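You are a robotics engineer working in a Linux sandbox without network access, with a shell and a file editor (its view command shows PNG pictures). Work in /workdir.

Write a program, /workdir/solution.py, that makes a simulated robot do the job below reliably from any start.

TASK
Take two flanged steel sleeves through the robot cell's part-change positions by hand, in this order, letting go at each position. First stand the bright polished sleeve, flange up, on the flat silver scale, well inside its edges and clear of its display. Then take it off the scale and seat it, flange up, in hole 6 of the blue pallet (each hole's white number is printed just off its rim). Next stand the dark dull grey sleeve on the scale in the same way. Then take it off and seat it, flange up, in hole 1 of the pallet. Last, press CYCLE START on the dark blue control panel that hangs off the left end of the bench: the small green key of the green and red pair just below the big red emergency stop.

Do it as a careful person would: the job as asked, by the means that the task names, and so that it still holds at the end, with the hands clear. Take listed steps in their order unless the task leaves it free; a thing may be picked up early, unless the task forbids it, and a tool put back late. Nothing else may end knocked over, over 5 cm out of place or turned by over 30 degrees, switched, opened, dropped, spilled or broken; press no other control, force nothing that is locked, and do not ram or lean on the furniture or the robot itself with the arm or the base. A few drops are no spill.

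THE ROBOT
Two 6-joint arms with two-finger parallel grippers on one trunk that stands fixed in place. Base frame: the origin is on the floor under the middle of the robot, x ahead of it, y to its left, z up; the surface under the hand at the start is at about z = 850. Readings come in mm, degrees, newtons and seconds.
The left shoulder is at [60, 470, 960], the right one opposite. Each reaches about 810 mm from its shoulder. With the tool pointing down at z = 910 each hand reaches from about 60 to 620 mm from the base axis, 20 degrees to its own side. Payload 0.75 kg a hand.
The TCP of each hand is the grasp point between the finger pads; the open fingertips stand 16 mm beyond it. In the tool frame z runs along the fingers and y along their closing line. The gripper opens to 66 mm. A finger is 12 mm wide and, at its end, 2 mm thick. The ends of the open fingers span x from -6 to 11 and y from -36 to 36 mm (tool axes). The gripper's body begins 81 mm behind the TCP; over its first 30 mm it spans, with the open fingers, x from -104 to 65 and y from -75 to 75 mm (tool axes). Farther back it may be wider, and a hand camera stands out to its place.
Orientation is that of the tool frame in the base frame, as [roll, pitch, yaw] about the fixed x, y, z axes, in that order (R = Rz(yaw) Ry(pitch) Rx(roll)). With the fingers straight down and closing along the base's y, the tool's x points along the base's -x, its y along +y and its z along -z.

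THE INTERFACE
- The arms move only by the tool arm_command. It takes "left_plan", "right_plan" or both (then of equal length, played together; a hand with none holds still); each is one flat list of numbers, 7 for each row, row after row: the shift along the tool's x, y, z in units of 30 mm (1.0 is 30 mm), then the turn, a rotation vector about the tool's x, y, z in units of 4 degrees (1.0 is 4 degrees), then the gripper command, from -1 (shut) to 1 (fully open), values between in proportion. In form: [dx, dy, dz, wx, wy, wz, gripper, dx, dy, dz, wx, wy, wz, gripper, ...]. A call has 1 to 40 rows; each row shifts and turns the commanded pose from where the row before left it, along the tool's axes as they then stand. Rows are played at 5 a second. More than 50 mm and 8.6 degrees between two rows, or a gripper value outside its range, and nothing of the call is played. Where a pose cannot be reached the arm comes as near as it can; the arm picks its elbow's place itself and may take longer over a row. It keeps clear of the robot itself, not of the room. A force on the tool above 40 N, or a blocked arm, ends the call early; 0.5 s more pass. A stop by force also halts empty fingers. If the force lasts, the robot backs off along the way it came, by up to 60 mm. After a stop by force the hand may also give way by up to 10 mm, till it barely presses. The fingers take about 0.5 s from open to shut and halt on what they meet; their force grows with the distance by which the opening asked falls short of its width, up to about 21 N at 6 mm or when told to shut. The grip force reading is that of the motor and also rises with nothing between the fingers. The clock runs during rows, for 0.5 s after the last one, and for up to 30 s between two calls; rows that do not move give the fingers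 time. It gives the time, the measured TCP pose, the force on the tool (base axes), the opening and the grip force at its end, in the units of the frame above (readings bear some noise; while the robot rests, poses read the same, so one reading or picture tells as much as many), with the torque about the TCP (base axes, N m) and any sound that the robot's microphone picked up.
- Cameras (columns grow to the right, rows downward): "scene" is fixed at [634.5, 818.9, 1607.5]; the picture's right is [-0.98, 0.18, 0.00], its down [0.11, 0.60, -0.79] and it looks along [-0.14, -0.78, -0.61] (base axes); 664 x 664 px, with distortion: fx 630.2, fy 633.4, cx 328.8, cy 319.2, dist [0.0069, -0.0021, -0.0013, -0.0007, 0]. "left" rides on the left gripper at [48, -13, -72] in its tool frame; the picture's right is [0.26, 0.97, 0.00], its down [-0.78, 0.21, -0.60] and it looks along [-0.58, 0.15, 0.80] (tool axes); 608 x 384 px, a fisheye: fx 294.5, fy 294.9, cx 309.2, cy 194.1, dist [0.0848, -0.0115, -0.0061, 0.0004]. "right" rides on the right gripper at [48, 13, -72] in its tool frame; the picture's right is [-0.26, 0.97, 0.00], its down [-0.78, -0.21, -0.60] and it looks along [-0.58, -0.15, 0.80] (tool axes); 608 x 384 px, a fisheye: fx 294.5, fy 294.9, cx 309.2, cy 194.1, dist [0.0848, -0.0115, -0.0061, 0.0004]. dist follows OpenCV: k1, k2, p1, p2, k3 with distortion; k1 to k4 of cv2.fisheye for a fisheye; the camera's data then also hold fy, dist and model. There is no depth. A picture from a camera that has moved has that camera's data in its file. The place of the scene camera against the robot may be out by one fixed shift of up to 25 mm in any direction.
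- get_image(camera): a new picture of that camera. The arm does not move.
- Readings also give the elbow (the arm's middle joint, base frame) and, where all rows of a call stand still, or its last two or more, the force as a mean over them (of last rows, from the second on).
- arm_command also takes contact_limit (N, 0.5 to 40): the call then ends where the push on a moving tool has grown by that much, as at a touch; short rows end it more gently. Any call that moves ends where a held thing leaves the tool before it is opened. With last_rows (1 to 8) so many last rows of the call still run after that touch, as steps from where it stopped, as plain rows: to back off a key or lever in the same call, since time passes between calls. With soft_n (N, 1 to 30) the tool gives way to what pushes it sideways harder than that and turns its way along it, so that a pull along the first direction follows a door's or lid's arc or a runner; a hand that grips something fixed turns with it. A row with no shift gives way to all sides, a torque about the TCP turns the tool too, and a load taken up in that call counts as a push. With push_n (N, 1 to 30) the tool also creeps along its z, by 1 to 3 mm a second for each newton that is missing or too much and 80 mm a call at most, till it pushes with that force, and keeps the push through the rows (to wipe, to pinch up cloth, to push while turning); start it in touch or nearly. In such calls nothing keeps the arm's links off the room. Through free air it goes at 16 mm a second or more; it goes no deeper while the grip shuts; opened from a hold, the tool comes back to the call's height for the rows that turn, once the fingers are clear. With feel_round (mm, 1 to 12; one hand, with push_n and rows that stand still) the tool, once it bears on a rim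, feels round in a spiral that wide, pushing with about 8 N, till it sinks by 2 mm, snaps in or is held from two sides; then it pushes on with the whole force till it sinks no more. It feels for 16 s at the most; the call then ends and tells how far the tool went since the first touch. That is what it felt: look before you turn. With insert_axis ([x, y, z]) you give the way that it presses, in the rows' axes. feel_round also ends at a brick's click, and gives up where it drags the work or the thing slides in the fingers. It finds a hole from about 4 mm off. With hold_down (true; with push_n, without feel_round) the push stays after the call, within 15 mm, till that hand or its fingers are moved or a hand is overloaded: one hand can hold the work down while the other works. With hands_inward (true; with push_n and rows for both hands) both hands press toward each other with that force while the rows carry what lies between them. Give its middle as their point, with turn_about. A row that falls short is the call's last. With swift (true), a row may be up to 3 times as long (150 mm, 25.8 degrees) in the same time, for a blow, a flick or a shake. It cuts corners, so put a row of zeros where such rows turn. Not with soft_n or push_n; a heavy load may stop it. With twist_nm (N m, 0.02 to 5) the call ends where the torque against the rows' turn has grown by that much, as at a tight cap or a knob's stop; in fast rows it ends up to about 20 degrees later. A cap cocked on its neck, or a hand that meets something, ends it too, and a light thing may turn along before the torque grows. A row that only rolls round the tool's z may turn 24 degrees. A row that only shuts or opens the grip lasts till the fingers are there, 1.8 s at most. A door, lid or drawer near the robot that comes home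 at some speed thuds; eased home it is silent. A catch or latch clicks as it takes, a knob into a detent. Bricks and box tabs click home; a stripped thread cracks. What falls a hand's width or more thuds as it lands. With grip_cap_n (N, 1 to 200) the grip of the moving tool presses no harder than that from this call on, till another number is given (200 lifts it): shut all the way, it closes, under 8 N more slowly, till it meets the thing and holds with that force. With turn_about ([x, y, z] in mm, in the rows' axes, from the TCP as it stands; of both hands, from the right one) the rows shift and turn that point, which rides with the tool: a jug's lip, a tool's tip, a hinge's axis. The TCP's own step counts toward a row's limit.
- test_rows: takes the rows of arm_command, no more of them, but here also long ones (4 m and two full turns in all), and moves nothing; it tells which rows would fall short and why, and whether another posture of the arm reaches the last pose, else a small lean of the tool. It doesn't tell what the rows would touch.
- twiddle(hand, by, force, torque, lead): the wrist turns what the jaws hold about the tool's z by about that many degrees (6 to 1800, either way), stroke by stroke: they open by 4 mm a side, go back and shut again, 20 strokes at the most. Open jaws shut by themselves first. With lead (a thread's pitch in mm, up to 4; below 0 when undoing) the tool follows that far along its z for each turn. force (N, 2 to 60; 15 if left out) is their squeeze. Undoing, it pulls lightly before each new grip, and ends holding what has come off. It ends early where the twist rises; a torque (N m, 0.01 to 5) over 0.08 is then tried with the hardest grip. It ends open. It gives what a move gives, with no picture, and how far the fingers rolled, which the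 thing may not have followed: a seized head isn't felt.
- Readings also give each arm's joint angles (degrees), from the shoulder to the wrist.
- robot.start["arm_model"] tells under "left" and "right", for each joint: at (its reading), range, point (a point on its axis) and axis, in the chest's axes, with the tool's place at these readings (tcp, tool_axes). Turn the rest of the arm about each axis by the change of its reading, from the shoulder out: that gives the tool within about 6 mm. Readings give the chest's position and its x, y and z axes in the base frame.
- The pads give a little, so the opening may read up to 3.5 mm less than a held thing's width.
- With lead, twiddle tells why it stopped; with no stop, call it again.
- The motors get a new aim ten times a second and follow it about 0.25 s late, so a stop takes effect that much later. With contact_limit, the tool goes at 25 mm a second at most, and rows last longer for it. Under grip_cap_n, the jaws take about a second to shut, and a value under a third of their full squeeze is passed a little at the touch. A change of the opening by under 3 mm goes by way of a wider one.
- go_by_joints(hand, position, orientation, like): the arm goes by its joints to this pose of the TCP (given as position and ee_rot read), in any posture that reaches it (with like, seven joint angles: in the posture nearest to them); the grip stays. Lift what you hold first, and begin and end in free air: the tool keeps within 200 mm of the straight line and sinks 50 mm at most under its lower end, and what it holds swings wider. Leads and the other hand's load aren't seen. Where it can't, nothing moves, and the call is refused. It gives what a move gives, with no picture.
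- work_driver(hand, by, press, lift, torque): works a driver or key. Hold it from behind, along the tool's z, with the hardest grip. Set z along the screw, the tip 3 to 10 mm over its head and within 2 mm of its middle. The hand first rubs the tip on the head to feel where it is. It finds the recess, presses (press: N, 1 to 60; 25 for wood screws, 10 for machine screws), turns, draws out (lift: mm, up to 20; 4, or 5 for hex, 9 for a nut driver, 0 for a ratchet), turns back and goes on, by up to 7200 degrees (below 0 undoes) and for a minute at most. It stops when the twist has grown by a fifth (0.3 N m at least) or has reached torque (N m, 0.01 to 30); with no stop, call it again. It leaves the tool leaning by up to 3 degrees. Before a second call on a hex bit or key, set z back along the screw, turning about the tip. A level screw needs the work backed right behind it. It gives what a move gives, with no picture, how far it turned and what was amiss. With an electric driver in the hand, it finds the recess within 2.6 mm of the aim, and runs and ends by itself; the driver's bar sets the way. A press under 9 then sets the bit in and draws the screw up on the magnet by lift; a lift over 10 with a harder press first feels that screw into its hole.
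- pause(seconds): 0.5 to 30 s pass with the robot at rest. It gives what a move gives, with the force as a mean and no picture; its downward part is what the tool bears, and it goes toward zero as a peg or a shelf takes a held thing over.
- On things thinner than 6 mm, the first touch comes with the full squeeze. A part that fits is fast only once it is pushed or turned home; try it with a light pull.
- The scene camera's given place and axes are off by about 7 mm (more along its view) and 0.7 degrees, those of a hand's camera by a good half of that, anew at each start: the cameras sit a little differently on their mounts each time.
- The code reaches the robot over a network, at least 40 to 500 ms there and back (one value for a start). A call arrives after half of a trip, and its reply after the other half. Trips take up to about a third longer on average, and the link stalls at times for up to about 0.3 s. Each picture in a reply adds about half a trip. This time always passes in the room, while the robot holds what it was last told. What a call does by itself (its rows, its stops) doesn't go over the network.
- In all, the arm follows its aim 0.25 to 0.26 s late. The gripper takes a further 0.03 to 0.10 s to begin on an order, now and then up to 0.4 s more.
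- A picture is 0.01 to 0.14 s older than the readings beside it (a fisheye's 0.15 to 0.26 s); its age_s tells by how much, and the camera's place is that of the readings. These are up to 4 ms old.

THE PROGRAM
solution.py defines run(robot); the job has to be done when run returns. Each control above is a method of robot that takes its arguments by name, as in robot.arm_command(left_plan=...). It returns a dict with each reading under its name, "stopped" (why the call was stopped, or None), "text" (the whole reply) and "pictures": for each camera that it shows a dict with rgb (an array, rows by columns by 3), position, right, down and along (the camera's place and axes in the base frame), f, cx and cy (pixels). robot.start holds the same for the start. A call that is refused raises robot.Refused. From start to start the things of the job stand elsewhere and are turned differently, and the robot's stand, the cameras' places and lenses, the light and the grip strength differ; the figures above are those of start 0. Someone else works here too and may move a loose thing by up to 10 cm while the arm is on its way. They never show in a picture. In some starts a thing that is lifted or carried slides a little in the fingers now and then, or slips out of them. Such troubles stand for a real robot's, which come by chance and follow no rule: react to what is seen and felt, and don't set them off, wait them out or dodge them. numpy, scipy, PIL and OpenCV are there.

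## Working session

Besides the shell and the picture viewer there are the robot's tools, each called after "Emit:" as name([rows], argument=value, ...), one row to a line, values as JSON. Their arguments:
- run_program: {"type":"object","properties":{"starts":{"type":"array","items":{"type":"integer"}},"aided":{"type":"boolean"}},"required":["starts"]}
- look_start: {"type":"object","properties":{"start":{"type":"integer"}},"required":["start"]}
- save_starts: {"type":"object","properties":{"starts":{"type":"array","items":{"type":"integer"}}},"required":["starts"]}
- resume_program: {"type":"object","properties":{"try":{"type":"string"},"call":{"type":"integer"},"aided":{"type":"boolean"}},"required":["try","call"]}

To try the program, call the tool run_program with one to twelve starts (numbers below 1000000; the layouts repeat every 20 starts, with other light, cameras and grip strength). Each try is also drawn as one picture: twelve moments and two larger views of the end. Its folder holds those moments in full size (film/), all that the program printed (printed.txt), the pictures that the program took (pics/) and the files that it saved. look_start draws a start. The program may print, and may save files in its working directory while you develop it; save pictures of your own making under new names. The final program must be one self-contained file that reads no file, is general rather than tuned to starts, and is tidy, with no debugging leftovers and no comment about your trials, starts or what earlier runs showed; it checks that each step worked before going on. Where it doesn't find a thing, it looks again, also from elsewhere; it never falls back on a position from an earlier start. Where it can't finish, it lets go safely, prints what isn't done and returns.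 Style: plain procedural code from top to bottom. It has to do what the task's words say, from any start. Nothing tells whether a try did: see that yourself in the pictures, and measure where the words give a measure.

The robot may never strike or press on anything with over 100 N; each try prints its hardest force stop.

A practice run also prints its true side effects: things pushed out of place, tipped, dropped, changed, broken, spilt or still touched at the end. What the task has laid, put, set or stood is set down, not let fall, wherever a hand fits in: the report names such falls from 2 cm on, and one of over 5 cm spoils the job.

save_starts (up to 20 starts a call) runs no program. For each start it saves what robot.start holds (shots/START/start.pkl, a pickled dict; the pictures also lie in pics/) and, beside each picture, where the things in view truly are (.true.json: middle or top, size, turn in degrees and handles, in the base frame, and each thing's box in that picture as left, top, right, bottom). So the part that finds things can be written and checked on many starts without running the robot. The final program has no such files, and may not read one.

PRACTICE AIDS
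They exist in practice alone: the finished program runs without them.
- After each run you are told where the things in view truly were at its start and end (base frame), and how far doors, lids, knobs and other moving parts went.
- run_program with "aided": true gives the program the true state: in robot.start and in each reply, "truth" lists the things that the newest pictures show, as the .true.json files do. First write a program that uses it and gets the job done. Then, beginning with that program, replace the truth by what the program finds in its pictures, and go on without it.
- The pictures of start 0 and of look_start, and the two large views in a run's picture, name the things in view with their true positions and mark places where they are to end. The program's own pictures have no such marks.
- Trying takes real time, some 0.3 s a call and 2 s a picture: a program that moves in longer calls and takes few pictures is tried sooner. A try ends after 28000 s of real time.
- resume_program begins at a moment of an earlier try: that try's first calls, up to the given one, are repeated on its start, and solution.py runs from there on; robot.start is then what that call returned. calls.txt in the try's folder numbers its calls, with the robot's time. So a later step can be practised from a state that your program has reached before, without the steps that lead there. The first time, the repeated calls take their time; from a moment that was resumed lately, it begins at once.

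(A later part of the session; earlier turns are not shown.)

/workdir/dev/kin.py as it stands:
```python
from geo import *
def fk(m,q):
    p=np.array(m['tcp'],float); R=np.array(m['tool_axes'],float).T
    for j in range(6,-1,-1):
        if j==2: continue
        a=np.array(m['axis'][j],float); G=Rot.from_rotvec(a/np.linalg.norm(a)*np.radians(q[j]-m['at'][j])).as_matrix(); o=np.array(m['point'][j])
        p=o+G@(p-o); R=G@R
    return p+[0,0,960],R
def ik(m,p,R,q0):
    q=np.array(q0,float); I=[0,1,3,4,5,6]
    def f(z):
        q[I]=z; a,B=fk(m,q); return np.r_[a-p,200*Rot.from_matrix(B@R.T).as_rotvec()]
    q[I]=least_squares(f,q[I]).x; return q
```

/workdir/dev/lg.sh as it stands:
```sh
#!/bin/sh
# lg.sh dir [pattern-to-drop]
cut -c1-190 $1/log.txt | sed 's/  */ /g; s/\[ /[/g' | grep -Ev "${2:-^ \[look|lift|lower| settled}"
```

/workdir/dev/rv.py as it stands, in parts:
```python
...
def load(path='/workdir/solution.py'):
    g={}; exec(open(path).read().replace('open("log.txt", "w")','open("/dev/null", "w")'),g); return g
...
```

Emit:
run_program(starts=[21,22,26,28,32,34])

```text
start 21: the program ran to its end; ended at 797 s after 510 calls; force stops 0; side effects: none; picture: runs/013_start21/film.png
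truly, at the start (base frame, mm): polished sleeve middle [450.0, 53.0, 881.0], turned 16.0 degrees; bench scale pan top [368.0, -176.0, 868.0], turned -90.0 degrees; pallet nest 6 top [300.0, -24.0, 858.0], turned -90.0 degrees; dull sleeve middle [626.0, 37.0, 881.0], turned -142.0 degrees; pallet nest 1 top [380.0, 132.0, 858.0], turned -90.0 degrees; cycle start key middle [780.0, 424.0, 1118.0], slid to -0.0 (shut 0.0, open 2.0); path clear button middle [540.0, -438.0, 916.0], slid to -0.0 (shut 0.0, open 4.0); path selector middle [555.0, -385.0, 919.0], turned to 40.0 degrees (shut 0.0, open 120.0); bench scale tare button middle [264.0, -231.0, 869.0], slid to -0.0 (shut 0.0, open 2.0); touch pad five middle [535.0, -290.0, 911.0], slid to -0.0 (shut 0.0, open 5.0); fixture key middle [487.0, -190.0, 941.0], turned -90.0 degrees; fixture key ring middle [471.0, -190.0, 930.0], turned to 0.0 degrees (shut 0.0, open 360.0); fixture key switch middle [501.0, -190.0, 941.0], turned to -0.0 degrees (shut 0.0, open 90.0); plain spare fixture key middle [471.0, -190.0, 909.0], turned to 0.0 degrees (shut 0.0, open 80.0); bench scale middle [350.0, -176.0, 859.0], turned -90.0 degrees; touch pad six middle [655.0, -310.0, 991.0], slid to -0.0 (shut 0.0, open 5.0)
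truly, at the end (base frame, mm): polished sleeve middle [300.0, -24.0, 889.0], turned 10.0 degrees; bench scale pan top [368.0, -176.0, 868.0], turned -90.0 degrees; pallet nest 6 top [300.0, -24.0, 858.0], turned -90.0 degrees; dull sleeve middle [382.0, 130.0, 889.0], turned -151.0 degrees; pallet nest 1 top [380.0, 132.0, 858.0], turned -90.0 degrees; cycle start key middle [780.0, 424.0, 1118.0], slid to -0.0 (shut 0.0, open 2.0); control emergency stop middle [745.0, 421.0, 1192.0], slid to 0.0 (shut 0.0, open 6.0); setup key ring middle [784.0, 523.0, 1089.0], turned to 0.0 degrees (shut 0.0, open 360.0); black spare setup key middle [784.0, 523.0, 1070.0], turned to -0.0 degrees (shut 0.0, open 80.0); setup key middle [799.0, 515.0, 1100.0], turned -116.0 degrees; cycle stop key middle [768.0, 399.0, 1118.0], slid to -0.0 (shut 0.0, open 2.0); count zero key middle [808.0, 481.0, 1150.0], slid to -0.0 (shut 0.0, open 2.0); setup key switch middle [811.0, 510.0, 1100.0], turned to -0.0 degrees (shut 0.0, open 90.0); alarm off button middle [788.0, 450.0, 1040.0], slid to -0.0 (shut 0.0, open 4.0); reset key middle [805.0, 475.0, 1195.0], slid to -0.0 (shut 0.0, open 2.0); feed stop key middle [820.0, 507.0, 1150.0], slid to -0.0 (shut 0.0, open 2.0)
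truly, parts that move: cycle start key slides from 0 (shut) to 2 (open) mm: -0 at the start, -0 to -0 on the way, -0 at the end; path clear button slides from 0 (shut) to 4 (open) mm: -0 at the start, -0 to -0 on the way, -0 at the end; path selector turns from 0 (shut) to 120 (open) degrees: 40 at the start, 40 to 40 on the way, 40 at the end; bench scale tare button slides from 0 (shut) to 2 (open) mm: -0 at the start, -0 to -0 on the way, -0 at the end; touch pad five slides from 0 (shut) to 5 (open) mm: -0 at the start, -0 to -0 on the way, -0 at the end; fixture key ring turns from 0 (shut) to 360 (open) degrees: 0 at the start, 0 to 0 on the way, 0 at the end; fixture key switch turns from 0 (shut) to 90 (open) degrees: -0 at the start, -0 to -0 on the way, -0 at the end; plain spare fixture key turns from 0 (shut) to 80 (open) degrees: 0 at the start, 0 to 0 on the way, 0 at the end
Not done: CYCLE START did not click

start 22: the program ran to its end; ended at 591 s after 372 calls; force stops 1, the hardest at 58 N; side effects: none; picture: runs/013_start22/film.png
truly, at the start (base frame, mm): polished sleeve middle [491.0, 56.0, 881.0], turned -9.0 degrees; bench scale pan top [370.0, -240.0, 868.0], turned -90.0 degrees; pallet nest 6 top [302.0, -88.0, 858.0], turned -90.0 degrees; dull sleeve middle [615.0, -20.0, 881.0], turned -117.0 degrees; pallet nest 1 top [382.0, 68.0, 858.0], turned -90.0 degrees; cycle start key middle [830.0, 324.0, 1118.0], slid to -0.0 (shut 0.0, open 2.0); bench scale tare button middle [266.0, -295.0, 869.0], slid to -0.0 (shut 0.0, open 2.0); fixture key middle [537.0, -290.0, 941.0], turned -90.0 degrees; plain spare fixture key middle [521.0, -290.0, 909.0], turned to 0.0 degrees (shut 0.0, open 80.0); bench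 scale middle [352.0, -240.0, 859.0], turned -90.0 degrees; path clear button middle [590.0, -538.0, 916.0], slid to -0.0 (shut 0.0, open 4.0); touch pad five middle [585.0, -390.0, 911.0], slid to -0.0 (shut 0.0, open 5.0); path selector middle [605.0, -485.0, 919.0], turned to 40.0 degrees (shut 0.0, open 120.0); touch pad three middle [635.0, -290.0, 961.0], slid to -0.0 (shut 0.0, open 5.0); touch pad six middle [705.0, -410.0, 991.0], slid to -0.0 (shut 0.0, open 5.0)
truly, at the end (base frame, mm): polished sleeve middle [301.0, -87.0, 889.0], turned -27.0 degrees; bench scale pan top [370.0, -240.0, 868.0], turned -90.0 degrees; pallet nest 6 top [302.0, -88.0, 858.0], turned -90.0 degrees; dull sleeve middle [383.0, 70.0, 889.0], turned -138.0 degrees; pallet nest 1 top [382.0, 68.0, 858.0], turned -90.0 degrees; cycle start key middle [830.0, 324.0, 1118.0], slid to -0.0 (shut 0.0, open 2.0); bench scale tare button middle [266.0, -295.0, 869.0], slid to -0.0 (shut 0.0, open 2.0); fixture key middle [537.0, -290.0, 941.0], turned -90.0 degrees; bench scale middle [352.0, -240.0, 859.0], turned -90.0 degrees; plain spare fixture key middle [521.0, -290.0, 909.0], turned to 0.0 degrees (shut 0.0, open 80.0); path clear button middle [590.0, -538.0, 916.0], slid to -0.0 (shut 0.0, open 4.0); touch pad five middle [585.0, -390.0, 911.0], slid to -0.0 (shut 0.0, open 5.0); path selector middle [605.0, -485.0, 919.0], turned to 40.0 degrees (shut 0.0, open 120.0); touch pad three middle [635.0, -290.0, 961.0], slid to -0.0 (shut 0.0, open 5.0); touch pad six middle [705.0, -410.0, 991.0], slid to -0.0 (shut 0.0, open 5.0)
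truly, parts that move: cycle start key slides from 0 (shut) to 2 (open) mm: -0 at the start, -0 to 1.6 on the way, -0 at the end; bench scale tare button slides from 0 (shut) to 2 (open) mm: -0 at the start, -0 to -0 on the way, -0 at the end; plain spare fixture key turns from 0 (shut) to 80 (open) degrees: 0 at the start, 0 to 0 on the way, 0 at the end; path clear button slides from 0 (shut) to 4 (open) mm: -0 at the start, -0 to -0 on the way, -0 at the end; touch pad five slides from 0 (shut) to 5 (open) mm: -0 at the start, -0 to -0 on the way, -0 at the end; path selector turns from 0 (shut) to 120 (open) degrees: 40 at the start, 40 to 40 on the way, 40 at the end; touch pad three slides from 0 (shut) to 5 (open) mm: -0 at the start, -0 to -0 on the way, -0 at the end; touch pad six slides from 0 (shut) to 5 (open) mm: -0 at the start, -0 to -0 on the way, -0 at the end

start 26: the program ran to its end; ended at 373 s after 218 calls; force stops 0; side effects: none; picture: runs/013_start26/film.png
truly, at the start (base frame, mm): polished sleeve middle [504.0, 175.0, 881.0], turned -140.0 degrees; bench scale pan top [418.0, -133.0, 868.0], turned -90.0 degrees; pallet nest 6 top [350.0, 19.0, 858.0], turned -90.0 degrees; dull sleeve middle [640.0, 67.0, 881.0], turned -180.0 degrees; pallet nest 1 top [430.0, 175.0, 858.0], turned -90.0 degrees; cycle start key middle [830.0, 374.0, 1118.0], slid to -0.0 (shut 0.0, open 2.0); path clear button middle [590.0, -488.0, 916.0], slid to -0.0 (shut 0.0, open 4.0); path selector middle [605.0, -435.0, 919.0], turned to 40.0 degrees (shut 0.0, open 120.0); fixture key middle [537.0, -240.0, 941.0], turned -90.0 degrees; fixture key ring middle [521.0, -240.0, 930.0], turned to 0.0 degrees (shut 0.0, open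 360.0); touch pad five middle [585.0, -340.0, 911.0], slid to -0.0 (shut 0.0, open 5.0); fixture key switch middle [551.0, -240.0, 941.0], turned to -0.0 degrees (shut 0.0, open 90.0); bench scale tare button middle [314.0, -188.0, 869.0], slid to -0.0 (shut 0.0, open 2.0); plain spare fixture key middle [521.0, -240.0, 909.0], turned to 0.0 degrees (shut 0.0, open 80.0); parts pallet middle [390.0, 97.0, 865.0], turned -90.0 degrees
truly, at the end (base frame, mm): polished sleeve middle [349.0, 20.0, 889.0], turned -159.0 degrees; bench scale pan top [418.0, -133.0, 868.0], turned -90.0 degrees; pallet nest 6 top [350.0, 19.0, 858.0], turned -90.0 degrees; dull sleeve middle [545.0, 119.0, 881.0], turned -180.0 degrees; pallet nest 1 top [430.0, 175.0, 858.0], turned -90.0 degrees; cycle start key middle [830.0, 374.0, 1118.0], slid to -0.0 (shut 0.0, open 2.0); parts pallet middle [390.0, 97.0, 865.0], turned -90.0 degrees; sponge middle [740.0, 100.0, 866.0]; bench scale middle [400.0, -133.0, 859.0], turned -90.0 degrees; touch pad one middle [595.0, -140.0, 921.0], slid to -0.0 (shut 0.0, open 5.0); path clear button middle [590.0, -488.0, 916.0], slid to -0.0 (shut 0.0, open 4.0); bench scale tare button middle [314.0, -188.0, 869.0], slid to -0.0 (shut 0.0, open 2.0); path selector middle [605.0, -435.0, 919.0], turned to 40.0 degrees (shut 0.0, open 120.0); fixture key ring middle [521.0, -240.0, 930.0], turned to 0.0 degrees (shut 0.0, open 360.0); fixture key middle [537.0, -240.0, 941.0], turned -90.0 degrees; plain spare fixture key middle [521.0, -240.0, 909.0], turned to 0.0 degrees (shut 0.0, open 80.0)
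truly, parts that move: cycle start key slides from 0 (shut) to 2 (open) mm: -0 at the start, -0 to -0 on the way, -0 at the end; path clear button slides from 0 (shut) to 4 (open) mm: -0 at the start, -0 to -0 on the way, -0 at the end; path selector turns from 0 (shut) to 120 (open) degrees: 40 at the start, 40 to 40 on the way, 40 at the end; fixture key ring turns from 0 (shut) to 360 (open) degrees: 0 at the start, 0 to 0 on the way, 0 at the end; touch pad five slides from 0 (shut) to 5 (open) mm: -0 at the start, -0 to -0 on the way, -0 at the end; fixture key switch turns from 0 (shut) to 90 (open) degrees: -0 at the start, -0 to -0 on the way, -0 at the end; bench scale tare button slides from 0 (shut) to 2 (open) mm: -0 at the start, -0 to -0 on the way, -0 at the end; plain spare fixture key turns from 0 (shut) to 80 (open) degrees: 0 at the start, 0 to 0 on the way, 0 at the end
Not done: the pallet was not found

start 28: the program ran to its end; ended at 806 s after 417 calls; force stops 0; side effects: none; picture: runs/013_start28/film.png
truly, at the start (base frame, mm): polished sleeve middle [428.0, 177.0, 881.0], turned 76.0 degrees; bench scale pan top [418.0, -254.0, 868.0], turned -90.0 degrees; pallet nest 6 top [350.0, -102.0, 858.0], turned -90.0 degrees; dull sleeve middle [618.0, -24.0, 881.0], turned 148.0 degrees; pallet nest 1 top [430.0, 54.0, 858.0], turned -90.0 degrees; cycle start key middle [830.0, 374.0, 1118.0], slid to -0.0 (shut 0.0, open 2.0); bench scale tare button middle [314.0, -309.0, 869.0], slid to -0.0 (shut 0.0, open 2.0); path clear button middle [590.0, -488.0, 916.0], slid to -0.0 (shut 0.0, open 4.0); bench scale middle [400.0, -254.0, 859.0], turned -90.0 degrees; path selector middle [605.0, -435.0, 919.0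], turned to 40.0 degrees (shut 0.0, open 120.0); fixture key middle [537.0, -240.0, 941.0], turned -90.0 degrees; touch pad five middle [585.0, -340.0, 911.0], slid to -0.0 (shut 0.0, open 5.0); fixture key switch middle [551.0, -240.0, 941.0], turned to -0.0 degrees (shut 0.0, open 90.0); plain spare fixture key middle [521.0, -240.0, 909.0], turned to 0.0 degrees (shut 0.0, open 80.0)
truly, at the end (base frame, mm): polished sleeve middle [349.0, -100.0, 889.0], turned 60.0 degrees; bench scale pan top [418.0, -254.0, 868.0], turned -90.0 degrees; pallet nest 6 top [350.0, -102.0, 858.0], turned -90.0 degrees; dull sleeve middle [431.0, 56.0, 889.0], turned 148.0 degrees; pallet nest 1 top [430.0, 54.0, 858.0], turned -90.0 degrees; cycle start key middle [830.0, 374.0, 1118.0], slid to -0.0 (shut 0.0, open 2.0); bench scale tare button middle [314.0, -309.0, 869.0], slid to -0.0 (shut 0.0, open 2.0); control emergency stop middle [795.0, 371.0, 1192.0], slid to 0.0 (shut 0.0, open 6.0); cycle stop key middle [818.0, 349.0, 1118.0], slid to -0.0 (shut 0.0, open 2.0); path clear button middle [590.0, -488.0, 916.0], slid to -0.0 (shut 0.0, open 4.0); del key middle [823.0, 360.0, 1297.0], slid to -0.0 (shut 0.0, open 2.0); bench scale middle [400.0, -254.0, 859.0], turned -90.0 degrees; setup key ring middle [834.0, 473.0, 1089.0], turned to 0.0 degrees (shut 0.0, open 360.0); = key middle [823.0, 360.0, 1324.0], slid to -0.0 (shut 0.0, open 2.0); reset key middle [855.0, 425.0, 1195.0], slid to -0.0 (shut 0.0, open 2.0); lamp test key middle [855.0, 425.0, 1240.0], slid to -0.0 (shut 0.0, open 2.0)
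truly, parts that move: cycle start key slides from 0 (shut) to 2 (open) mm: -0 at the start, -0 to -0 on the way, -0 at the end; bench scale tare button slides from 0 (shut) to 2 (open) mm: -0 at the start, -0 to -0 on the way, -0 at the end; path clear button slides from 0 (shut) to 4 (open) mm: -0 at the start, -0 to -0 on the way, -0 at the end; path selector turns from 0 (shut) to 120 (open) degrees: 40 at the start, 40 to 40 on the way, 40 at the end; touch pad five slides from 0 (shut) to 5 (open) mm: -0 at the start, -0 to -0 on the way, -0 at the end; fixture key switch turns from 0 (shut) to 90 (open) degrees: -0 at the start, -0 to -0 on the way, -0 at the end; plain spare fixture key turns from 0 (shut) to 80 (open) degrees: 0 at the start, 0 to 0 on the way, 0 at the end; touch pad one slides from 0 (shut) to 5 (open) mm: -0 at the start, -0 to -0 on the way, -0 at the end
Not done: CYCLE START did not click

start 32: the program ran to its end; ended at 528 s after 317 calls; force stops 1, the hardest at 40 N; side effects: none; picture: runs/013_start32/film.png
truly, at the start (base frame, mm): polished sleeve middle [491.0, 180.0, 881.0], turned -90.0 degrees; bench scale pan top [368.0, -151.0, 868.0], turned -90.0 degrees; pallet nest 6 top [300.0, 1.0, 858.0], turned -90.0 degrees; dull sleeve middle [511.0, -51.0, 881.0], turned -80.0 degrees; pallet nest 1 top [380.0, 157.0, 858.0], turned -90.0 degrees; cycle start key middle [780.0, 374.0, 1118.0], slid to -0.0 (shut 0.0, open 2.0); path clear button middle [540.0, -488.0, 916.0], slid to -0.0 (shut 0.0, open 4.0); path selector middle [555.0, -435.0, 919.0], turned to 40.0 degrees (shut 0.0, open 120.0); fixture key middle [487.0, -240.0, 941.0], turned -90.0 degrees; touch pad five middle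 [535.0, -340.0, 911.0], slid to -0.0 (shut 0.0, open 5.0); fixture key switch middle [501.0, -240.0, 941.0], turned to -0.0 degrees (shut 0.0, open 90.0); plain spare fixture key middle [471.0, -240.0, 909.0], turned to 0.0 degrees (shut 0.0, open 80.0); bench scale tare button middle [264.0, -206.0, 869.0], slid to -0.0 (shut 0.0, open 2.0); parts pallet middle [340.0, 79.0, 865.0], turned -90.0 degrees; touch pad six middle [655.0, -360.0, 991.0], slid to -0.0 (shut 0.0, open 5.0); touch pad three middle [585.0, -240.0, 961.0], slid to -0.0 (shut 0.0, open 5.0)
truly, at the end (base frame, mm): polished sleeve middle [299.0, 2.0, 889.0], turned -112.0 degrees; bench scale pan top [368.0, -151.0, 868.0], turned -90.0 degrees; pallet nest 6 top [300.0, 1.0, 858.0], turned -90.0 degrees; dull sleeve middle [381.0, 157.0, 889.0], turned -59.0 degrees; pallet nest 1 top [380.0, 157.0, 858.0], turned -90.0 degrees; cycle start key middle [780.0, 374.0, 1118.0], slid to -0.0 (shut 0.0, open 2.0); path clear button middle [540.0, -488.0, 916.0], slid to -0.0 (shut 0.0, open 4.0); path selector middle [555.0, -435.0, 919.0], turned to 40.0 degrees (shut 0.0, open 120.0); fixture key middle [487.0, -240.0, 941.0], turned -90.0 degrees; touch pad five middle [535.0, -340.0, 911.0], slid to -0.0 (shut 0.0, open 5.0); fixture key switch middle [501.0, -240.0, 941.0], turned to -0.0 degrees (shut 0.0, open 90.0); plain spare fixture key middle [471.0, -240.0, 909.0], turned to 0.0 degrees (shut 0.0, open 80.0); bench scale tare button middle [264.0, -206.0, 869.0], slid to -0.0 (shut 0.0, open 2.0); touch pad six middle [655.0, -360.0, 991.0], slid to -0.0 (shut 0.0, open 5.0); touch pad three middle [585.0, -240.0, 961.0], slid to -0.0 (shut 0.0, open 5.0); bench scale middle [350.0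, -151.0, 859.0], turned -90.0 degrees
truly, parts that move: cycle start key slides from 0 (shut) to 2 (open) mm: -0 at the start, -0 to 1.6 on the way, -0 at the end; path clear button slides from 0 (shut) to 4 (open) mm: -0 at the start, -0 to -0 on the way, -0 at the end; path selector turns from 0 (shut) to 120 (open) degrees: 40 at the start, 40 to 40 on the way, 40 at the end; touch pad five slides from 0 (shut) to 5 (open) mm: -0 at the start, -0 to -0 on the way, -0 at the end; fixture key switch turns from 0 (shut) to 90 (open) degrees: -0 at the start, -0 to -0 on the way, -0 at the end; plain spare fixture key turns from 0 (shut) to 80 (open) degrees: 0 at the start, 0 to 0 on the way, 0 at the end; bench scale tare button slides from 0 (shut) to 2 (open) mm: -0 at the start, -0 to -0 on the way, -0 at the end; touch pad six slides from 0 (shut) to 5 (open) mm: -0 at the start, -0 to -0 on the way, -0 at the end

start 34: the program ran to its end; ended at 325 s after 187 calls; force stops 6, the hardest at 40 N; side effects: none; picture: runs/013_start34/film.png
truly, at the start (base frame, mm): polished sleeve middle [380.0, 197.0, 889.0], turned -90.0 degrees; bench scale pan top [368.0, -111.0, 868.0], turned -90.0 degrees; pallet nest 6 top [300.0, 41.0, 858.0], turned -90.0 degrees; dull sleeve middle [561.0, 39.0, 881.0], turned 179.0 degrees; pallet nest 1 top [380.0, 197.0, 858.0], turned -90.0 degrees; cycle start key middle [780.0, 424.0, 1118.0], slid to -0.0 (shut 0.0, open 2.0); path clear button middle [540.0, -438.0, 916.0], slid to -0.0 (shut 0.0, open 4.0); path selector middle [555.0, -385.0, 919.0], turned to 40.0 degrees (shut 0.0, open 120.0); touch pad five middle [535.0, -290.0, 911.0], slid to -0.0 (shut 0.0, open 5.0); fixture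 key middle [487.0, -190.0, 941.0], turned -90.0 degrees; fixture key ring middle [471.0, -190.0, 930.0], turned to 0.0 degrees (shut 0.0, open 360.0); fixture key switch middle [501.0, -190.0, 941.0], turned to -0.0 degrees (shut 0.0, open 90.0); parts pallet middle [340.0, 119.0, 865.0], turned -90.0 degrees; plain spare fixture key middle [471.0, -190.0, 909.0], turned to 0.0 degrees (shut 0.0, open 80.0); bench scale tare button middle [264.0, -166.0, 869.0], slid to -0.0 (shut 0.0, open 2.0); touch pad six middle [655.0, -310.0, 991.0], slid to -0.0 (shut 0.0, open 5.0)
truly, at the end (base frame, mm): polished sleeve middle [299.0, 41.0, 889.0], turned -99.0 degrees; bench scale pan top [368.0, -111.0, 868.0], turned -90.0 degrees; pallet nest 6 top [300.0, 41.0, 858.0], turned -90.0 degrees; dull sleeve middle [520.0, 38.0, 881.0], turned 175.0 degrees; pallet nest 1 top [380.0, 197.0, 858.0], turned -90.0 degrees; cycle start key middle [780.0, 424.0, 1118.0], slid to -0.0 (shut 0.0, open 2.0); fixture key middle [487.0, -190.0, 941.0], turned -90.0 degrees; fixture key ring middle [471.0, -190.0, 930.0], turned to 0.0 degrees (shut 0.0, open 360.0); fixture key switch middle [501.0, -190.0, 941.0], turned to -0.0 degrees (shut 0.0, open 90.0); plain spare fixture key middle [471.0, -190.0, 909.0], turned to 0.0 degrees (shut 0.0, open 80.0); bench scale middle [350.0, -111.0, 859.0], turned -90.0 degrees; bench scale tare button middle [264.0, -166.0, 869.0], slid to -0.0 (shut 0.0, open 2.0); touch pad one middle [545.0, -90.0, 921.0], slid to -0.0 (shut 0.0, open 5.0); touch pad three middle [585.0, -190.0, 961.0], slid to -0.0 (shut 0.0, open 5.0); touch pad five middle [535.0, -290.0, 911.0], slid to -0.0 (shut 0.0, open 5.0); parts pallet middle [340.0,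 119.0, 865.0], turned -90.0 degrees
truly, parts that move: cycle start key slides from 0 (shut) to 2 (open) mm: -0 at the start, -0 to -0 on the way, -0 at the end; path clear button slides from 0 (shut) to 4 (open) mm: -0 at the start, -0 to -0 on the way, -0 at the end; path selector turns from 0 (shut) to 120 (open) degrees: 40 at the start, 40 to 40 on the way, 40 at the end; touch pad five slides from 0 (shut) to 5 (open) mm: -0 at the start, -0 to -0 on the way, -0 at the end; fixture key ring turns from 0 (shut) to 360 (open) degrees: 0 at the start, 0 to 0 on the way, 0 at the end; fixture key switch turns from 0 (shut) to 90 (open) degrees: -0 at the start, -0 to -0 on the way, -0 at the end; plain spare fixture key turns from 0 (shut) to 80 (open) degrees: 0 at the start, 0 to 0 on the way, 0 at the end; bench scale tare button slides from 0 (shut) to 2 (open) mm: -0 at the start, -0 to -0 on the way, -0 at the end
Not done: the scale was not found
```

```bash
cd /workdir
for s in 21 28; do dev/lg.sh runs/013_start$s '^ \[look|lift|lower' | grep -A60 '^key ' | head -26 | cut -c1-120; echo; done
```

```text
key [772.6 401. 1119.8] [-5.4 -1.6 -30.3] sh 0.91 n 140
 key [772.9 400. 1118.5] [-5. -1.5 -30.3] sh 1.00 n 80 off [0.2 -1. -1.3]
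 advance [18.1 130.8 171. ] lag [-7.7 -131.5 -120.3] [2. -2.3 -0.9]
 advance [6.8 104.4 171.9] lag [-9.1 -129.2 -133.2] [-5.2 -3.8 2.3]
 advance [-7.7 80.4 168.6] lag [0.7 -129.1 -141.8] [1.2 -10.8 -8.4]
 advance [-6.2 53.7 162.6] lag [4.6 -126.4 -147.9] [2.4 -10.9 -7.6]
 advance [-5.2 25.8 157.9] lag [8. -122.6 -155.2] [1.3 -12.4 -7.4]
 advance [-2.2 21.9 157.4] lag [8.6 -122.5 -154.6] [2.5 -9.1 -5.6]
 advance [-1.8 22. 157.1] lag [9.8 -122.4 -153.3] [2.4 -9.3 -7.3]
 advance [0.8 21.9 158.2] lag [8.5 -122.3 -153.4] [1.6 -6.1 -5.5]
 advance [1.4 21.2 158.5] lag [7.3 -122.2 -153.5] [0.4 -8.2 -4. ]
 advance [1.6 21. 158.5] lag [6.2 -122.5 -153.5] [-1.3 -1.5 0.2]
 advance [1.9 20.9 158.6] lag [4.8 -123. -153.8] [-3.7 -1.2 1.3]
 advance [2.1 21. 158.9] lag [3.3 -123.6 -154.3] [-3.2 -4.4 0.1]
 advance [2.7 19.4 158.6] lag [1.2 -122.7 -154.3] [-5.7 0.1 2.8]
 advance [1. 19.5 158.8] lag [1.1 -122.5 -154.9] [-3.4 -0.9 -1.4]
 advance [-0.9 19.1 158.4] lag [2.3 -121.7 -154.8] [-3.8 -0.3 1.9]
 advance [-3.2 19.4 158.4] lag [5.2 -121.2 -154.9] [-0.2 -3.9 -3.6]
 advance [-3.6 19.4 158.4] lag [7.9 -120.4 -154.8] [0.9 -1.1 -1.5]
 advance [-4.2 19.8 157.4] lag [11. -119.8 -153.7] [2. -4.4 -5.1]
 advance [-3.9 20.5 156.8] lag [13.7 -119.7 -152.6] [4.2 -2.1 -3. ]
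 advance [-2.7 20.4 156.6] lag [15.2 -119. -151.9] [4.1 0.2 -0.9]
 advance [-0.9 21.3 156.1] lag [15.4 -119.4 -150.9] [4.6 -3.8 -3.9]
 advance [1.9 21.1 155.3] lag [13.2 -119.7 -150. ] [4.8 -6. -4.5]
 advance [2.2 19.4 155.4] lag [11.6 -118.9 -150.5] [2.4 3.1 -1.3]
 advance [2.3 19.5 155.3] lag [10. -119. -151.1] [-0. 1.9 0.9]

key [819.4 356.2 1121.9] [-2.8 -3.4 -26.5] sh 0.90 n 140
 key [831.8 360.4 1113. ] [-3.8 -3.4 -26.5] sh 1.00 n 80 off [12.4 4.2 -8.9]
 advance [4.8 35.2 59.6] lag [13.7 -26.9 -0.6] [0. -3.7 -18. ]
 advance [-1.3 14.9 45.1] lag [16.4 -30.6 1.8] [-2.1 -6.9 -16.7]
 advance [1.7 5.8 32.7] lag [14.3 -31.9 2.3] [-0.2 -6.6 -18.3]
 advance [-1.9 -1.3 21.6] lag [16.7 -28.8 1.4] [0.3 -6. -20.1]
 advance [-1. -1.8 9.9] lag [17.2 -27.4 1.1] [-0.3 -4.6 -20.5]
 advance [-3.2 -1. -2.7] lag [20.1 -26.9 1.7] [-1.9 -5.4 -20.3]
 key [829.5 364.7 1115.1] [-4.6 -3.1 -26.7] sh 0.82 n 80 off [-2.3 4.3 2.1]
 advance [-5.5 2.2 31.7] lag [20.1 -26.9 1.7] [-1.9 -5.4 -20.3]
 advance [-0.8 2.5 24.1] lag [19.3 -28.8 2.3] [-0.3 -6. -22.3]
 advance [-1.7 0.5 17.8] lag [20.7 -28.5 1.5] [-0.7 -5.5 -22.6]
 advance [-0.4 0.6 10.2] lag [20.6 -29. 2.2] [-1.7 -3.5 -22.4]
 advance [-0. 0.2 3.7] lag [20.5 -29. 1.7] [-0.8 -4.4 -23.9]
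 advance [-1.2 0.7 -3.7] lag [21.6 -29.6 2. ] [-0.8 -4. -24.2]
 key [828.4 367.9 1116.1] [-3. -2.8 -26.7] sh 0.64 n 67 off [-1.1 3.2 1. ]
clicked False
key [819.7 356.5 1121. ] [-2.7 -3. -27.1] sh 0.92 n 140
 key [822.6 356.7 1118.8] [-2.8 -2.9 -27.1] sh 1.00 n 80 off [2.9 0.2 -2.2]
 advance [35.4 76.1 234.4] lag [-24.1 -74.9 -182.5] [2.2 -5.2 -9.7]
 advance [15.9 49.9 230.2] lag [-28.6 -72.7 -190.2] [-8.6 -2.5 0.6]
 advance [0.1 25.5 226.8] lag [-24. -72.4 -198.8] [-5.2 -3.7 -1.3]
 advance [-8.1 7. 217.9] lag [-15.9 -71.7 -202. ] [-2.6 -5.2 -8.2]
 advance [-7.1 1.6 206.3] lag [-11.1 -71.2 -202.4] [-3.1 -7.1 -10.7]
 advance [-5.6 -2.8 193.8] lag [-7.7 -67.9 -201.9] [-0.5 -5.9 -12.4]
 advance [-6.4 -3.4 181.1] lag [-2.9 -65.3 -201.2] [-1.8 -6.1 -12.5]
```

```bash
cd /workdir && dev/lg.sh runs/013_start26 '^ \[look|lift|lower| settled' | tail -28 | cut -c1-130; echo;  dev/lg.sh runs/013_start34 '^ \[look|lift|lower| settled' | tail -42 | cut -c1-130
```

```text
 sight [546.9 119.8 912.5] [0.1 -0.2 0. ] sh 0.94 n 214 off [-3.6 -5. -0.4]
NOW dull True [546.7 119.8 912.4] bench
PLAN dull [546.7 119.8 912.4] bench -> left 38.00 [393.6 -105.6 931.6] scale None
 sight [548.3 119.4 910.9] [0.1 -0.1 0. ] sh 0.95 n 213 off [1.6 -0.4 -1.5]
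 sight [544.6 117.7 909.3] [0.3 -0.1 0. ] sh 0.89 n 236 off [-3.6 -1.5 -1.7]
grasp off [-6.1 -0.8 -10.9] reach 491.44
pallet scene [388.9 97. 879.9] [0.1 -0.1 -0.1] sh 0.89 n 276
pallet right [389.8 96.6 877.7] [-0.1 -0.1 0. ] sh 0.91 n 242
scale [399.1 -132.1 869.5] [0.5 -0.6 -0.1] sh 0.97 n 193 match 0.832 display 0.031
twist right [-0.4 -1.3 0.7] shift [-0.2 0.4 -0. ]
pallet left [387. 98. 875.3] [1.1 1. 1.5] sh 0.80 n 270
twist left [3.4 -4.5 -4.8] shift [-2.9 -6.1 -1.9]
 flange [342.3 23.9 926.2] [-1.9 -1.9 0. ] sh 0.81 n 237 rings 0.750 shine 0.001
 flange [538.3 120.4 916.8] [-1.7 -1. 0.1] sh 0.64 n 234 rings 0.684 shine -0.490
 flange [348.1 20.6 916.1] [0.5 0.1 0.2] sh 0.77 n 236 rings 0.743 shine 0.151
 flange [545.2 114. 911.4] [-0.8 -0.3 -0.5] sh 0.84 n 237 rings 0.822 shine -0.467
contrast -1.11
PLAN dull [545.2 114. 911.4] bench -> left 40.00 [393.1 -105.1 931.5] scale None
 sight [552.9 121.1 909.5] [-1.1 -0.5 -0.6] sh 0.95 n 95 off [7.7 7.1 -1.9]
pallet scene [390.2 96.6 877.1] [0. -0.1 -0.2] sh 0.87 n 276
pallet right [389.4 97.1 878.2] [0. 0. -0.1] sh 0.91 n 240
scale [399.3 -132.4 869.5] [0.6 -0.7 -0.1] sh 0.96 n 192 match 0.832 display 0.030
twist right [-0.4 -1.4 0.6] shift [-0.2 0.4 -0. ]
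pallet left [508.1 90. 879. ] [-0. -0.1 0. ] sh 0.03 n 36
pallet left [459.6 89. 878.2] [0. 0. 0.] sh 0.00 n 21
pallet left [139.6 -243. 878.2] [0. 0. 84.] sh 0.00 n 0
pallet left [631.6 163. 878.2] [0. 0. 0.] sh 0.00 n 5
pallet left [421.2 -7. 878.4] [-0.5 3.5 177.4] sh 0.58 n 52

 align scale [343.1 -102.7 870.8] [-1. -0. 0.7] sh 0.92 n 76 off [-10.6 5.5 1.2]
short -1.29
 sight [347.4 -84.1 929.4] [-1.7 0.4 0.3] sh 0.69 n 238 off [-0.3 -2.9 -2.2]
 align scale [354. -104.3 868.8] [0.2 0.7 -0.4] sh 0.90 n 140 off [0.2 3.9 -0.8]
NOW polished True [347.7 -85.9 929.4] scale
PLAN polished [347.7 -85.9 929.4] scale -> right 15.00 [296.8 50.7 921. ] 6 None
 sight [341.9 -77.6 930.3] [-0.4 -0.7 -0.1] sh 0.66 n 238 off [-5.8 8.3 0.9]
 align scale [348.1 -103. 868.9] [0.3 -0.2 1. ] sh 0.94 n 100 off [-5.7 5.2 -0.7]
 sight [346. -81.5 930.8] [0.2 0.1 -0.2] sh 0.87 n 238 off [-0.4 0.6 -0.2]
grasp off [-0.5 0.3 1.3] reach 456.53
opening 57.30
carried [299.3 49.1 975.6] lag [1.9 -3.1 -13.5] 57.30 reach 551.47
 held [298.7 48.4 978.5] [2.9 -0.9 13.1] sh 0.90 n 215 tool [-0.1 -0.4 -2.8]
 align 6 [338.8 125. 881.8] [-0.2 1. 1.4] sh 0.99 n 83 off [2.6 -4. 0.7]
 held [295.7 51. 963.3] [0.1 0.1 10.2] sh 0.93 n 213 tool [-0.1 -0.4 -2.9]
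 align 6 [337.6 128.6 880.4] [0.3 -0.7 -0.1] sh 0.93 n 139 off [1.4 -0.4 -0.6]
 held [296.6 51.5 950.6] [-0.1 -0. 12.3] sh 0.92 n 214 tool [-0.1 -0.4 -2.9]
 align 6 [335.4 129.1 881.2] [-0. -0.1 0.5] sh 0.95 n 163 off [-0.8 0.1 0.2]
short -1.19
 sight [297.5 51.7 919.8] [0.3 0.5 0.1] sh 0.66 n 235 off [0.8 1. -1.2]
 align 6 [339. 128.4 880.8] [-0.4 -0.7 -0.2] sh 0.95 n 250 off [2.8 -0.6 -0.2]
NOW polished True [296.8 51.2 920.1] 6
PLAN dull [560.8 53.8 916. ] bench -> left 34.00 [347.7 -81.2 931.6] scale None
 sight [569.4 44.6 912.1] [1.7 -0.3 0. ] sh 0.79 n 236 off [8.5 -9.2 -3.9]
 sight [568.9 41.3 912.7] [0.1 -0.3 0.3] sh 0.91 n 234 off [0.1 -0.3 -0.3]
grasp off [0.6 0.4 0.4] reach 556.22
opening 56.60
STOPPED stopped in row 3 (left hand): the force on the tool passed its limit at 40 N (the readings [569.7 39.5 932. ] [-3. 1.2 -1.
STOPPED stopped in row 3 (left hand): the force on the tool passed its limit at 40 N (the readings [568.4 37. 960.6] [-4.2 4.1 -3.
STOPPED stopped in row 13 (left hand): the force on the tool passed its limit at 40 N (the reading [543.3 25.2 925.6] [-3.1 2.5 -2
PUT BACK [336. 168. 943.]
STOPPED stopped in row 2 (left hand): the force on the tool passed its limit at 40 N (the readings [543. 25.6 953.5] [-21.2 21. -1
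STOPPED stopped in row 5 (left hand): the force on the tool passed its limit at 40 N (the readings [534.3 33.3 923.9] [-20.2 19.1 
STOPPED stopped in row 3 (left hand): the force on the tool passed its limit at 40 N (the readings [533.1 34.5 957.7] [-12.1 11.3 
NOW dull False [568.7 41.2 912.7] bench
pallet scene [336.1 127.8 880. ] [0.8 -0.1 0.4] sh 0.65 n 306
pallet right [335.4 128.3 881.9] [0. 0.4 0.4] sh 0.93 n 249
scale [715.8 342.2 871.6] [0.6 -1. -91.5] sh 0.37 n 204 match 0.533 display 0.000
scale [601.5 618.2 869.8] [-1.5 1. 63.4] sh 0.33 n 168 match 0.218 display 0.002
scale [354.4 -116. 869.5] [-0.8 -1.7 -179.4] sh 0.91 n 173 match 0.718 display 0.000
scale [560.6 -371.3 871.2] [-0.3 1.6 91.5] sh 0.43 n 172 match 0.539 display 0.001
scale [588.1 -204.5 869.8] [-1.6 0.9 -0.3] sh 0.39 n 204 match 0.523 display 0.024
```

```bash
cd /workdir && cat dev/fk.py; cat dev/jq.py; python3 dev/fk.py runs/013_start* | cut -c1-200 | head -30
```

```text
import pickle,sys,numpy as np
np.set_printoptions(suppress=True,precision=1,linewidth=200)
for d in sys.argv[1:]:
    C=pickle.load(open(d+'/calls.pkl','rb')); o=d
    for h in ('left','right'):
        for held in (False,True):
            K=[np.linalg.norm(c['F'])*0.303*np.sin(np.radians(c['q'][3]-11.3)/2) for c in C if c['hand']==h and c['held']==held and c['q'][3]<75]
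            F=[np.linalg.norm(c['F']) for c in C if c['hand']==h and c['held']==held]
            if F: o+=' | %s%s K %s Fmax %.0f'%(h[0],'+' if held else '','%.1f/%.1f(%d)'%(max(K),np.percentile(K,80),len(K)) if K else '-',max(F))
    print(o)
    for c in C:
        if c['stopped']: print('    stop',c['hand'],c['held'],'rho %.0f'%(605.8*np.cos(np.radians(c['q'][3]-11.3)/2)),c['F'],c['stopped'][:70])
import sys,pickle; sys.path.insert(0,'/workdir/dev')
import numpy as np
np.set_printoptions(suppress=True,precision=1,linewidth=200)
from kin import *
S=pickle.load(open('/workdir/shots/0/start.pkl','rb'))
def show(d,pat,n,skip=0):
    C=pickle.load(open(d+'/calls.pkl','rb')); L=open(d+'/log.txt').read().split('\n')
    line=[i for i,l in enumerate(L) if pat in l][0]
    C=[c for c in C if c['line']>line]
    i=[k for k,c in enumerate(C) if c['held']][0]
    for c in C[i+skip:i+skip+n]:
        m=S['arm_model'][c['hand']]; q=np.array(c['q']); p,R=fk(m,q)
        qa=ik(m,c['aim']+(p-c['p']),c['aim_R'],q)
        # joint torques from force only
        t=[]
        for j in (1,3):
            e=np.zeros(7); e[j]=0.01; t.append(-(fk(m,q+e)[0]-p)@c['F']/np.radians(0.01)/1000)
        print(c['hand'][0],'q2 %.2f q4 %.2f q6 %.2f'%(q[1],q[3],q[5]),'| lag %.2f %.2f %.2f'%tuple((q-qa)[[1,3,5]]),'| tau %.1f %.1f'%tuple(t),'| z %.0f'%c['p'][2],'rho %.0f'%(605.8*np.cos(np.radians(q[3]-11.3)/2)),'F %.0f'%np.linalg.norm(c['F']),'STOP' if c['stopped'] else '')
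if __name__=='__main__': show(sys.argv[1],sys.argv[2],int(sys.argv[3]),int(sys.argv[4]) if len(sys.argv)>4 else 0)
runs/013_start21 | l K 3.4/3.3(21) Fmax 32 | l+ K 4.1/3.3(33) Fmax 28 | r K 2.7/1.8(20) Fmax 25 | r+ K 3.6/2.1(27) Fmax 30
runs/013_start22 | l K 3.8/3.4(67) Fmax 36 | l+ K 4.0/2.0(35) Fmax 29 | r K 2.6/2.4(17) Fmax 25 | r+ K 3.6/2.4(40) Fmax 29
    stop left False rho 587 [-8.1  1.8  1. ] stopped in row 2 (left hand): the force on the tool passed its limit a
runs/013_start26 | l K 3.3/3.0(6) Fmax 24 | l+ K 3.8/1.5(16) Fmax 29 | r K 3.0/3.0(9) Fmax 31 | r+ K 4.1/2.7(57) Fmax 32
runs/013_start28 | l K 3.9/3.2(45) Fmax 33 | l+ K 4.7/3.1(49) Fmax 32 | r K 3.0/2.5(24) Fmax 28 | r+ K 4.4/2.4(21) Fmax 30
runs/013_start32 | l K 3.7/3.0(31) Fmax 30 | l+ K 2.2/2.0(6) Fmax 22 | r K 3.0/2.5(28) Fmax 27 | r+ K 3.6/2.1(36) Fmax 26
    stop left False rho 551 [-4.6  0.6  2.8] stopped in row 2 (left hand): the force on the tool passed its limit a
runs/013_start34 | l K 3.9/3.1(14) Fmax 33 | l+ K 4.0/2.4(71) Fmax 39 | r K 3.1/2.9(9) Fmax 33 | r+ K 4.1/3.8(29) Fmax 32
    stop left True rho 563 [-3.   1.2 -1.9] stopped in row 3 (left hand): the force on the tool passed its limit a
    stop left True rho 572 [-4.2  4.1 -3.2] stopped in row 3 (left hand): the force on the tool passed its limit a
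    stop left True rho 563 [-3.1  2.5 -2.3] stopped in row 13 (left hand): the force on the tool passed its limit 
    stop left True rho 572 [-21.2  21.  -10.6] stopped in row 2 (left hand): the force on the tool passed its limit a
    stop left True rho 564 [-20.2  19.1  -8.7] stopped in row 5 (left hand): the force on the tool passed its limit a
    stop left True rho 575 [-12.1  11.3  -5.9] stopped in row 3 (left hand): the force on the tool passed its limit a
```

```bash
cd /workdir && python3 - <<'E'
import pickle,numpy as np
np.set_printoptions(suppress=True,precision=0,linewidth=200)
for s in (21,28,26):
    C=pickle.load(open(f'runs/013_start{s}/calls.pkl','rb'))
    L=open(f'runs/013_start{s}/log.txt').read().splitlines()
    k=next(i for i,c in enumerate(C) if np.linalg.norm((c['p']-c['aim'])[:2])>24)
    print(s,k)
    for c in C[k-2:k+2]: print('  ',c['hand'],np.array(c['q']),c['p'],c['aim'],c['aim_R'][:,2].round(2)*100,L[c['line']-1][:50])
print(pickle.load(open('shots/0/start.pkl','rb'))['arm_model']['left']['range'])
E
```

```text
21 272
   left [46. 12.  0. 85.  1. 72.  3.] [ 374.  139. 1008.] [ 374.  139. 1027.] [ 15. -19. -97.] short 0.72
   left [  6. -22.   0. 125.  26.   2. -26.] [ 487.  418. 1139.] [ 490.  430. 1139.] [ 97. -11. -23.] NOW dull True [382.3 127.5 919.1] 1
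   left [  6. -22.   0. 125.  48.   3. -49.] [ 487.  419. 1140.] [ 657.  472. 1132.] [ 91. -42.  -2.] key [ 772.6  401.  1119.8] [ -5.4  -1.6 -30.3] sh 
   left [  -6.  -16.    0.  128.  118.   26. -123.] [ 500.  442. 1129.] [ 680.  487. 1120.] [ 83. -54.  11.]     advance [ 18.1 130.8 171. ] lag [  -7.7 -131.5
28 278
   left [48. 30.  0. 58.  0. 79.  2.] [ 423.   60. 1006.] [ 420.   59. 1032.] [ 17. -22. -96.] short -0.33
   left [  7. -21.   0. 124.  38.   5. -39.] [ 488.  408. 1134.] [ 490.  430. 1139.] [ 97. -14. -21.] NOW dull True [432.5  48.6 919.2] 1
   left [   3.   19.    0.   92.  141.   26. -144.] [ 681.  384. 1113.] [ 691.  409. 1127.] [ 95. -29.   6.] key [ 819.4  356.2 1121.9] [ -2.8  -3.4 -26.5] sh 
   left [   1.   23.    0.   88.  141.   28. -144.] [ 702.  398. 1108.] [ 711.  427. 1124.] [ 96. -28.  10.]     advance [ 4.8 35.2 59.6] lag [ 13.7 -26.9  -0.
26 149
   left [35. 22.  0. 86.  0. 33.  9.] [536. 139. 967.] [524. 135. 976.] [ 20. -17. -97.]    sight [548.3 119.4 910.9] [ 0.1 -0.1  0. ] sh 0
   left [35. 24.  0. 84.  1. 33.  8.] [539. 135. 953.] [522. 136. 961.] [ 18. -16. -97.]    sight [548.3 119.4 910.9] [ 0.1 -0.1  0. ] sh 0
   left [35. 33.  0. 76.  1. 33.  8.] [566. 115. 920.] [534. 127. 917.] [ 18. -15. -97.]    sight [544.6 117.7 909.3] [ 0.3 -0.1  0. ] sh 0
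   left [35. 33.  0. 82.  1. 28.  8.] [557. 122. 893.] [519. 137. 906.] [ 18. -16. -97.]    sight [544.6 117.7 909.3] [ 0.3 -0.1  0. ] sh 0
[[-175.0, 175.0], [-104.0, 70.0], [0.0, 0.0], [2.0, 178.0], [-175.0, 175.0], [-105.0, 126.0], [-175.0, 175.0]]
```

```bash
cd /workdir && python3 - <<'E'
import pickle,numpy as np
np.set_printoptions(suppress=True,precision=0,linewidth=200)
C=pickle.load(open(f'runs/013_start26/calls.pkl','rb'))
L=open(f'runs/013_start26/log.txt').read().splitlines()
for k in range(128,150):
    c=C[k]; q=np.array(c['q']); print(k,c['t'],c['hand'][0],c['held'],'tilt %.1f aimtilt %.1f'%(180-q[1]-q[3]-q[5],np.degrees(np.arccos(-c['aim_R'][2,2]))),c['p'],c['p']-c['aim'],L[c['line']-1][:60])
C=pickle.load(open(f'runs/013_start21/calls.pkl','rb')); print([c['t'] for c in C[270:274]])
E
grep -n " 4[0-9][0-9]\.[0-9] s" runs/013_start21/calls.txt | tail -30 | tr '\n' ';' | cut -c1-600
```

```text
128 224.2 l False tilt 59.9 aimtilt 60.4 [650.  82. 912.] [-3.  0. -1.]    sight [644.3  72.  909.8] [-0.3  0.3 -0. ] sh 0.87 n 237 
129 225.2 l False tilt 59.7 aimtilt 60.1 [650.  80. 911.] [-2. -0.  0.]    sight [644.3  72.  909.8] [-0.3  0.3 -0. ] sh 0.87 n 237 
130 226.5 l True tilt 59.7 aimtilt 60.1 [650.  81. 911.] [-2. -0. -0.] grasp off [1.3 0.4 0.2] reach 536.39
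131 229.1 l True tilt 59.2 aimtilt 60.1 [634.  91. 910.] [  1.  -1. -12.]     slide [-95.8  54.    0. ] lag [-1.8 -0.  -0.2] [-6.7  4.
132 231.5 l True tilt 59.6 aimtilt 60.7 [614. 101. 910.] [ -0.  -1. -12.]     slide [-79.5  43.7   0. ] lag [  1.1  -0.5 -12.2] [ 20.4
133 235.2 l True tilt 60.3 aimtilt 61.0 [597. 114. 911.] [  2.   1. -11.]     slide [-59.1  33.4   0. ] lag [ -0.   -0.8 -12.2] [ 16.9
134 237.6 l True tilt 59.7 aimtilt 60.5 [577. 124. 911.] [  2.   1. -12.]     slide [-42.   20.3   0. ] lag [  2.    1.5 -11.4] [19.  
135 239.9 l True tilt 59.8 aimtilt 60.7 [556. 133. 910.] [  1.   1. -12.]     slide [-22.3  11.    0. ] lag [  2.1   1.2 -12.1] [18.8 
136 240.9 l True tilt 59.4 aimtilt 60.7 [556. 133. 911.] [  1.   1. -16.]     slide [-1.8  1.4  0. ] lag [  1.4   1.1 -12.3] [ 17.  -1
137 242.3 l False tilt 59.0 aimtilt 60.7 [555. 134. 910.] [ -0.   1. -17.]     slide [-1.8  1.4  0. ] lag [  1.4   1.1 -12.3] [ 17.  -1
138 244.5 l False tilt 58.9 aimtilt 60.7 [546. 138. 937.] [  0.   0. -18.]     slide [-1.8  1.4  0. ] lag [  1.4   1.1 -12.3] [ 17.  -1
139 246.0 l False tilt 59.4 aimtilt 60.7 [521. 153. 979.] [ 11.  -8. -31.]     slide [-1.8  1.4  0. ] lag [  1.4   1.1 -12.3] [ 17.  -1
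140 247.9 l False tilt 59.2 aimtilt 37.7 [521. 154. 979.] [  5.   4. -33.] PLAN dull [546.7 119.8 912.4] bench -> left 38.00 [ 393.6 -1
141 252.9 l False tilt 40.4 aimtilt 16.2 [538. 139. 978.] [ 8.  4. -7.]    sight [548.3 119.4 910.9] [ 0.1 -0.1  0. ] sh 0.95 n 213 
142 254.8 l False tilt 37.4 aimtilt 13.6 [544. 133. 954.] [18. -2. -6.]    sight [548.3 119.4 910.9] [ 0.1 -0.1  0. ] sh 0.95 n 213 
143 256.2 l False tilt 36.7 aimtilt 13.8 [536. 136. 937.] [ 20.  -5. -22.]    sight [548.3 119.4 910.9] [ 0.1 -0.1  0. ] sh 0.95 n 213 
144 257.8 l False tilt 36.5 aimtilt 14.8 [530. 142. 942.] [ 15.  -3. -32.]    sight [548.3 119.4 910.9] [ 0.1 -0.1  0. ] sh 0.95 n 213 
145 259.2 l False tilt 37.8 aimtilt 15.9 [530. 144. 953.] [ 12.   2. -31.]    sight [548.3 119.4 910.9] [ 0.1 -0.1  0. ] sh 0.95 n 213 
146 260.4 l False tilt 38.3 aimtilt 15.7 [533. 142. 960.] [ 11.   4. -24.]    sight [548.3 119.4 910.9] [ 0.1 -0.1  0. ] sh 0.95 n 213 
147 261.5 l False tilt 38.9 aimtilt 15.0 [536. 139. 967.] [12.  3. -9.]    sight [548.3 119.4 910.9] [ 0.1 -0.1  0. ] sh 0.95 n 213 
148 263.1 l False tilt 37.8 aimtilt 13.8 [539. 135. 953.] [17. -1. -8.]    sight [548.3 119.4 910.9] [ 0.1 -0.1  0. ] sh 0.95 n 213 
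149 266.6 l False tilt 37.2 aimtilt 13.5 [566. 115. 920.] [ 32. -12.   3.]    sight [544.6 117.7 909.3] [ 0.3 -0.1  0. ] sh 0.89 n 236 
[501.8, 508.6, 510.4, 513.0]
285:285 466.4 s arm_command;286:286 467.6 s arm_command;287:287 468.8 s arm_command;288:288 470.0 s arm_command;289:289 472.0 s arm_command;290:290 472.1 s get_image;291:291 474.2 s arm_command;292:292 475.4 s arm_command;293:293 476.6 s arm_command;294:294 477.6 s arm_command;295:295 477.6 s get_image;296:296 479.7 s arm_command;297:297 480.9 s arm_command;298:298 480.9 s get_image;299:299 482.8 s arm_command;300:300 483.8 s arm_command;301:301 484.8 s arm_command;302:302 485.8 s arm_command;303:303 486.8 s arm_command;304:304 487.8 s arm_command;305:305 488.8 s arm_command;306:306 489.8 s ar
```

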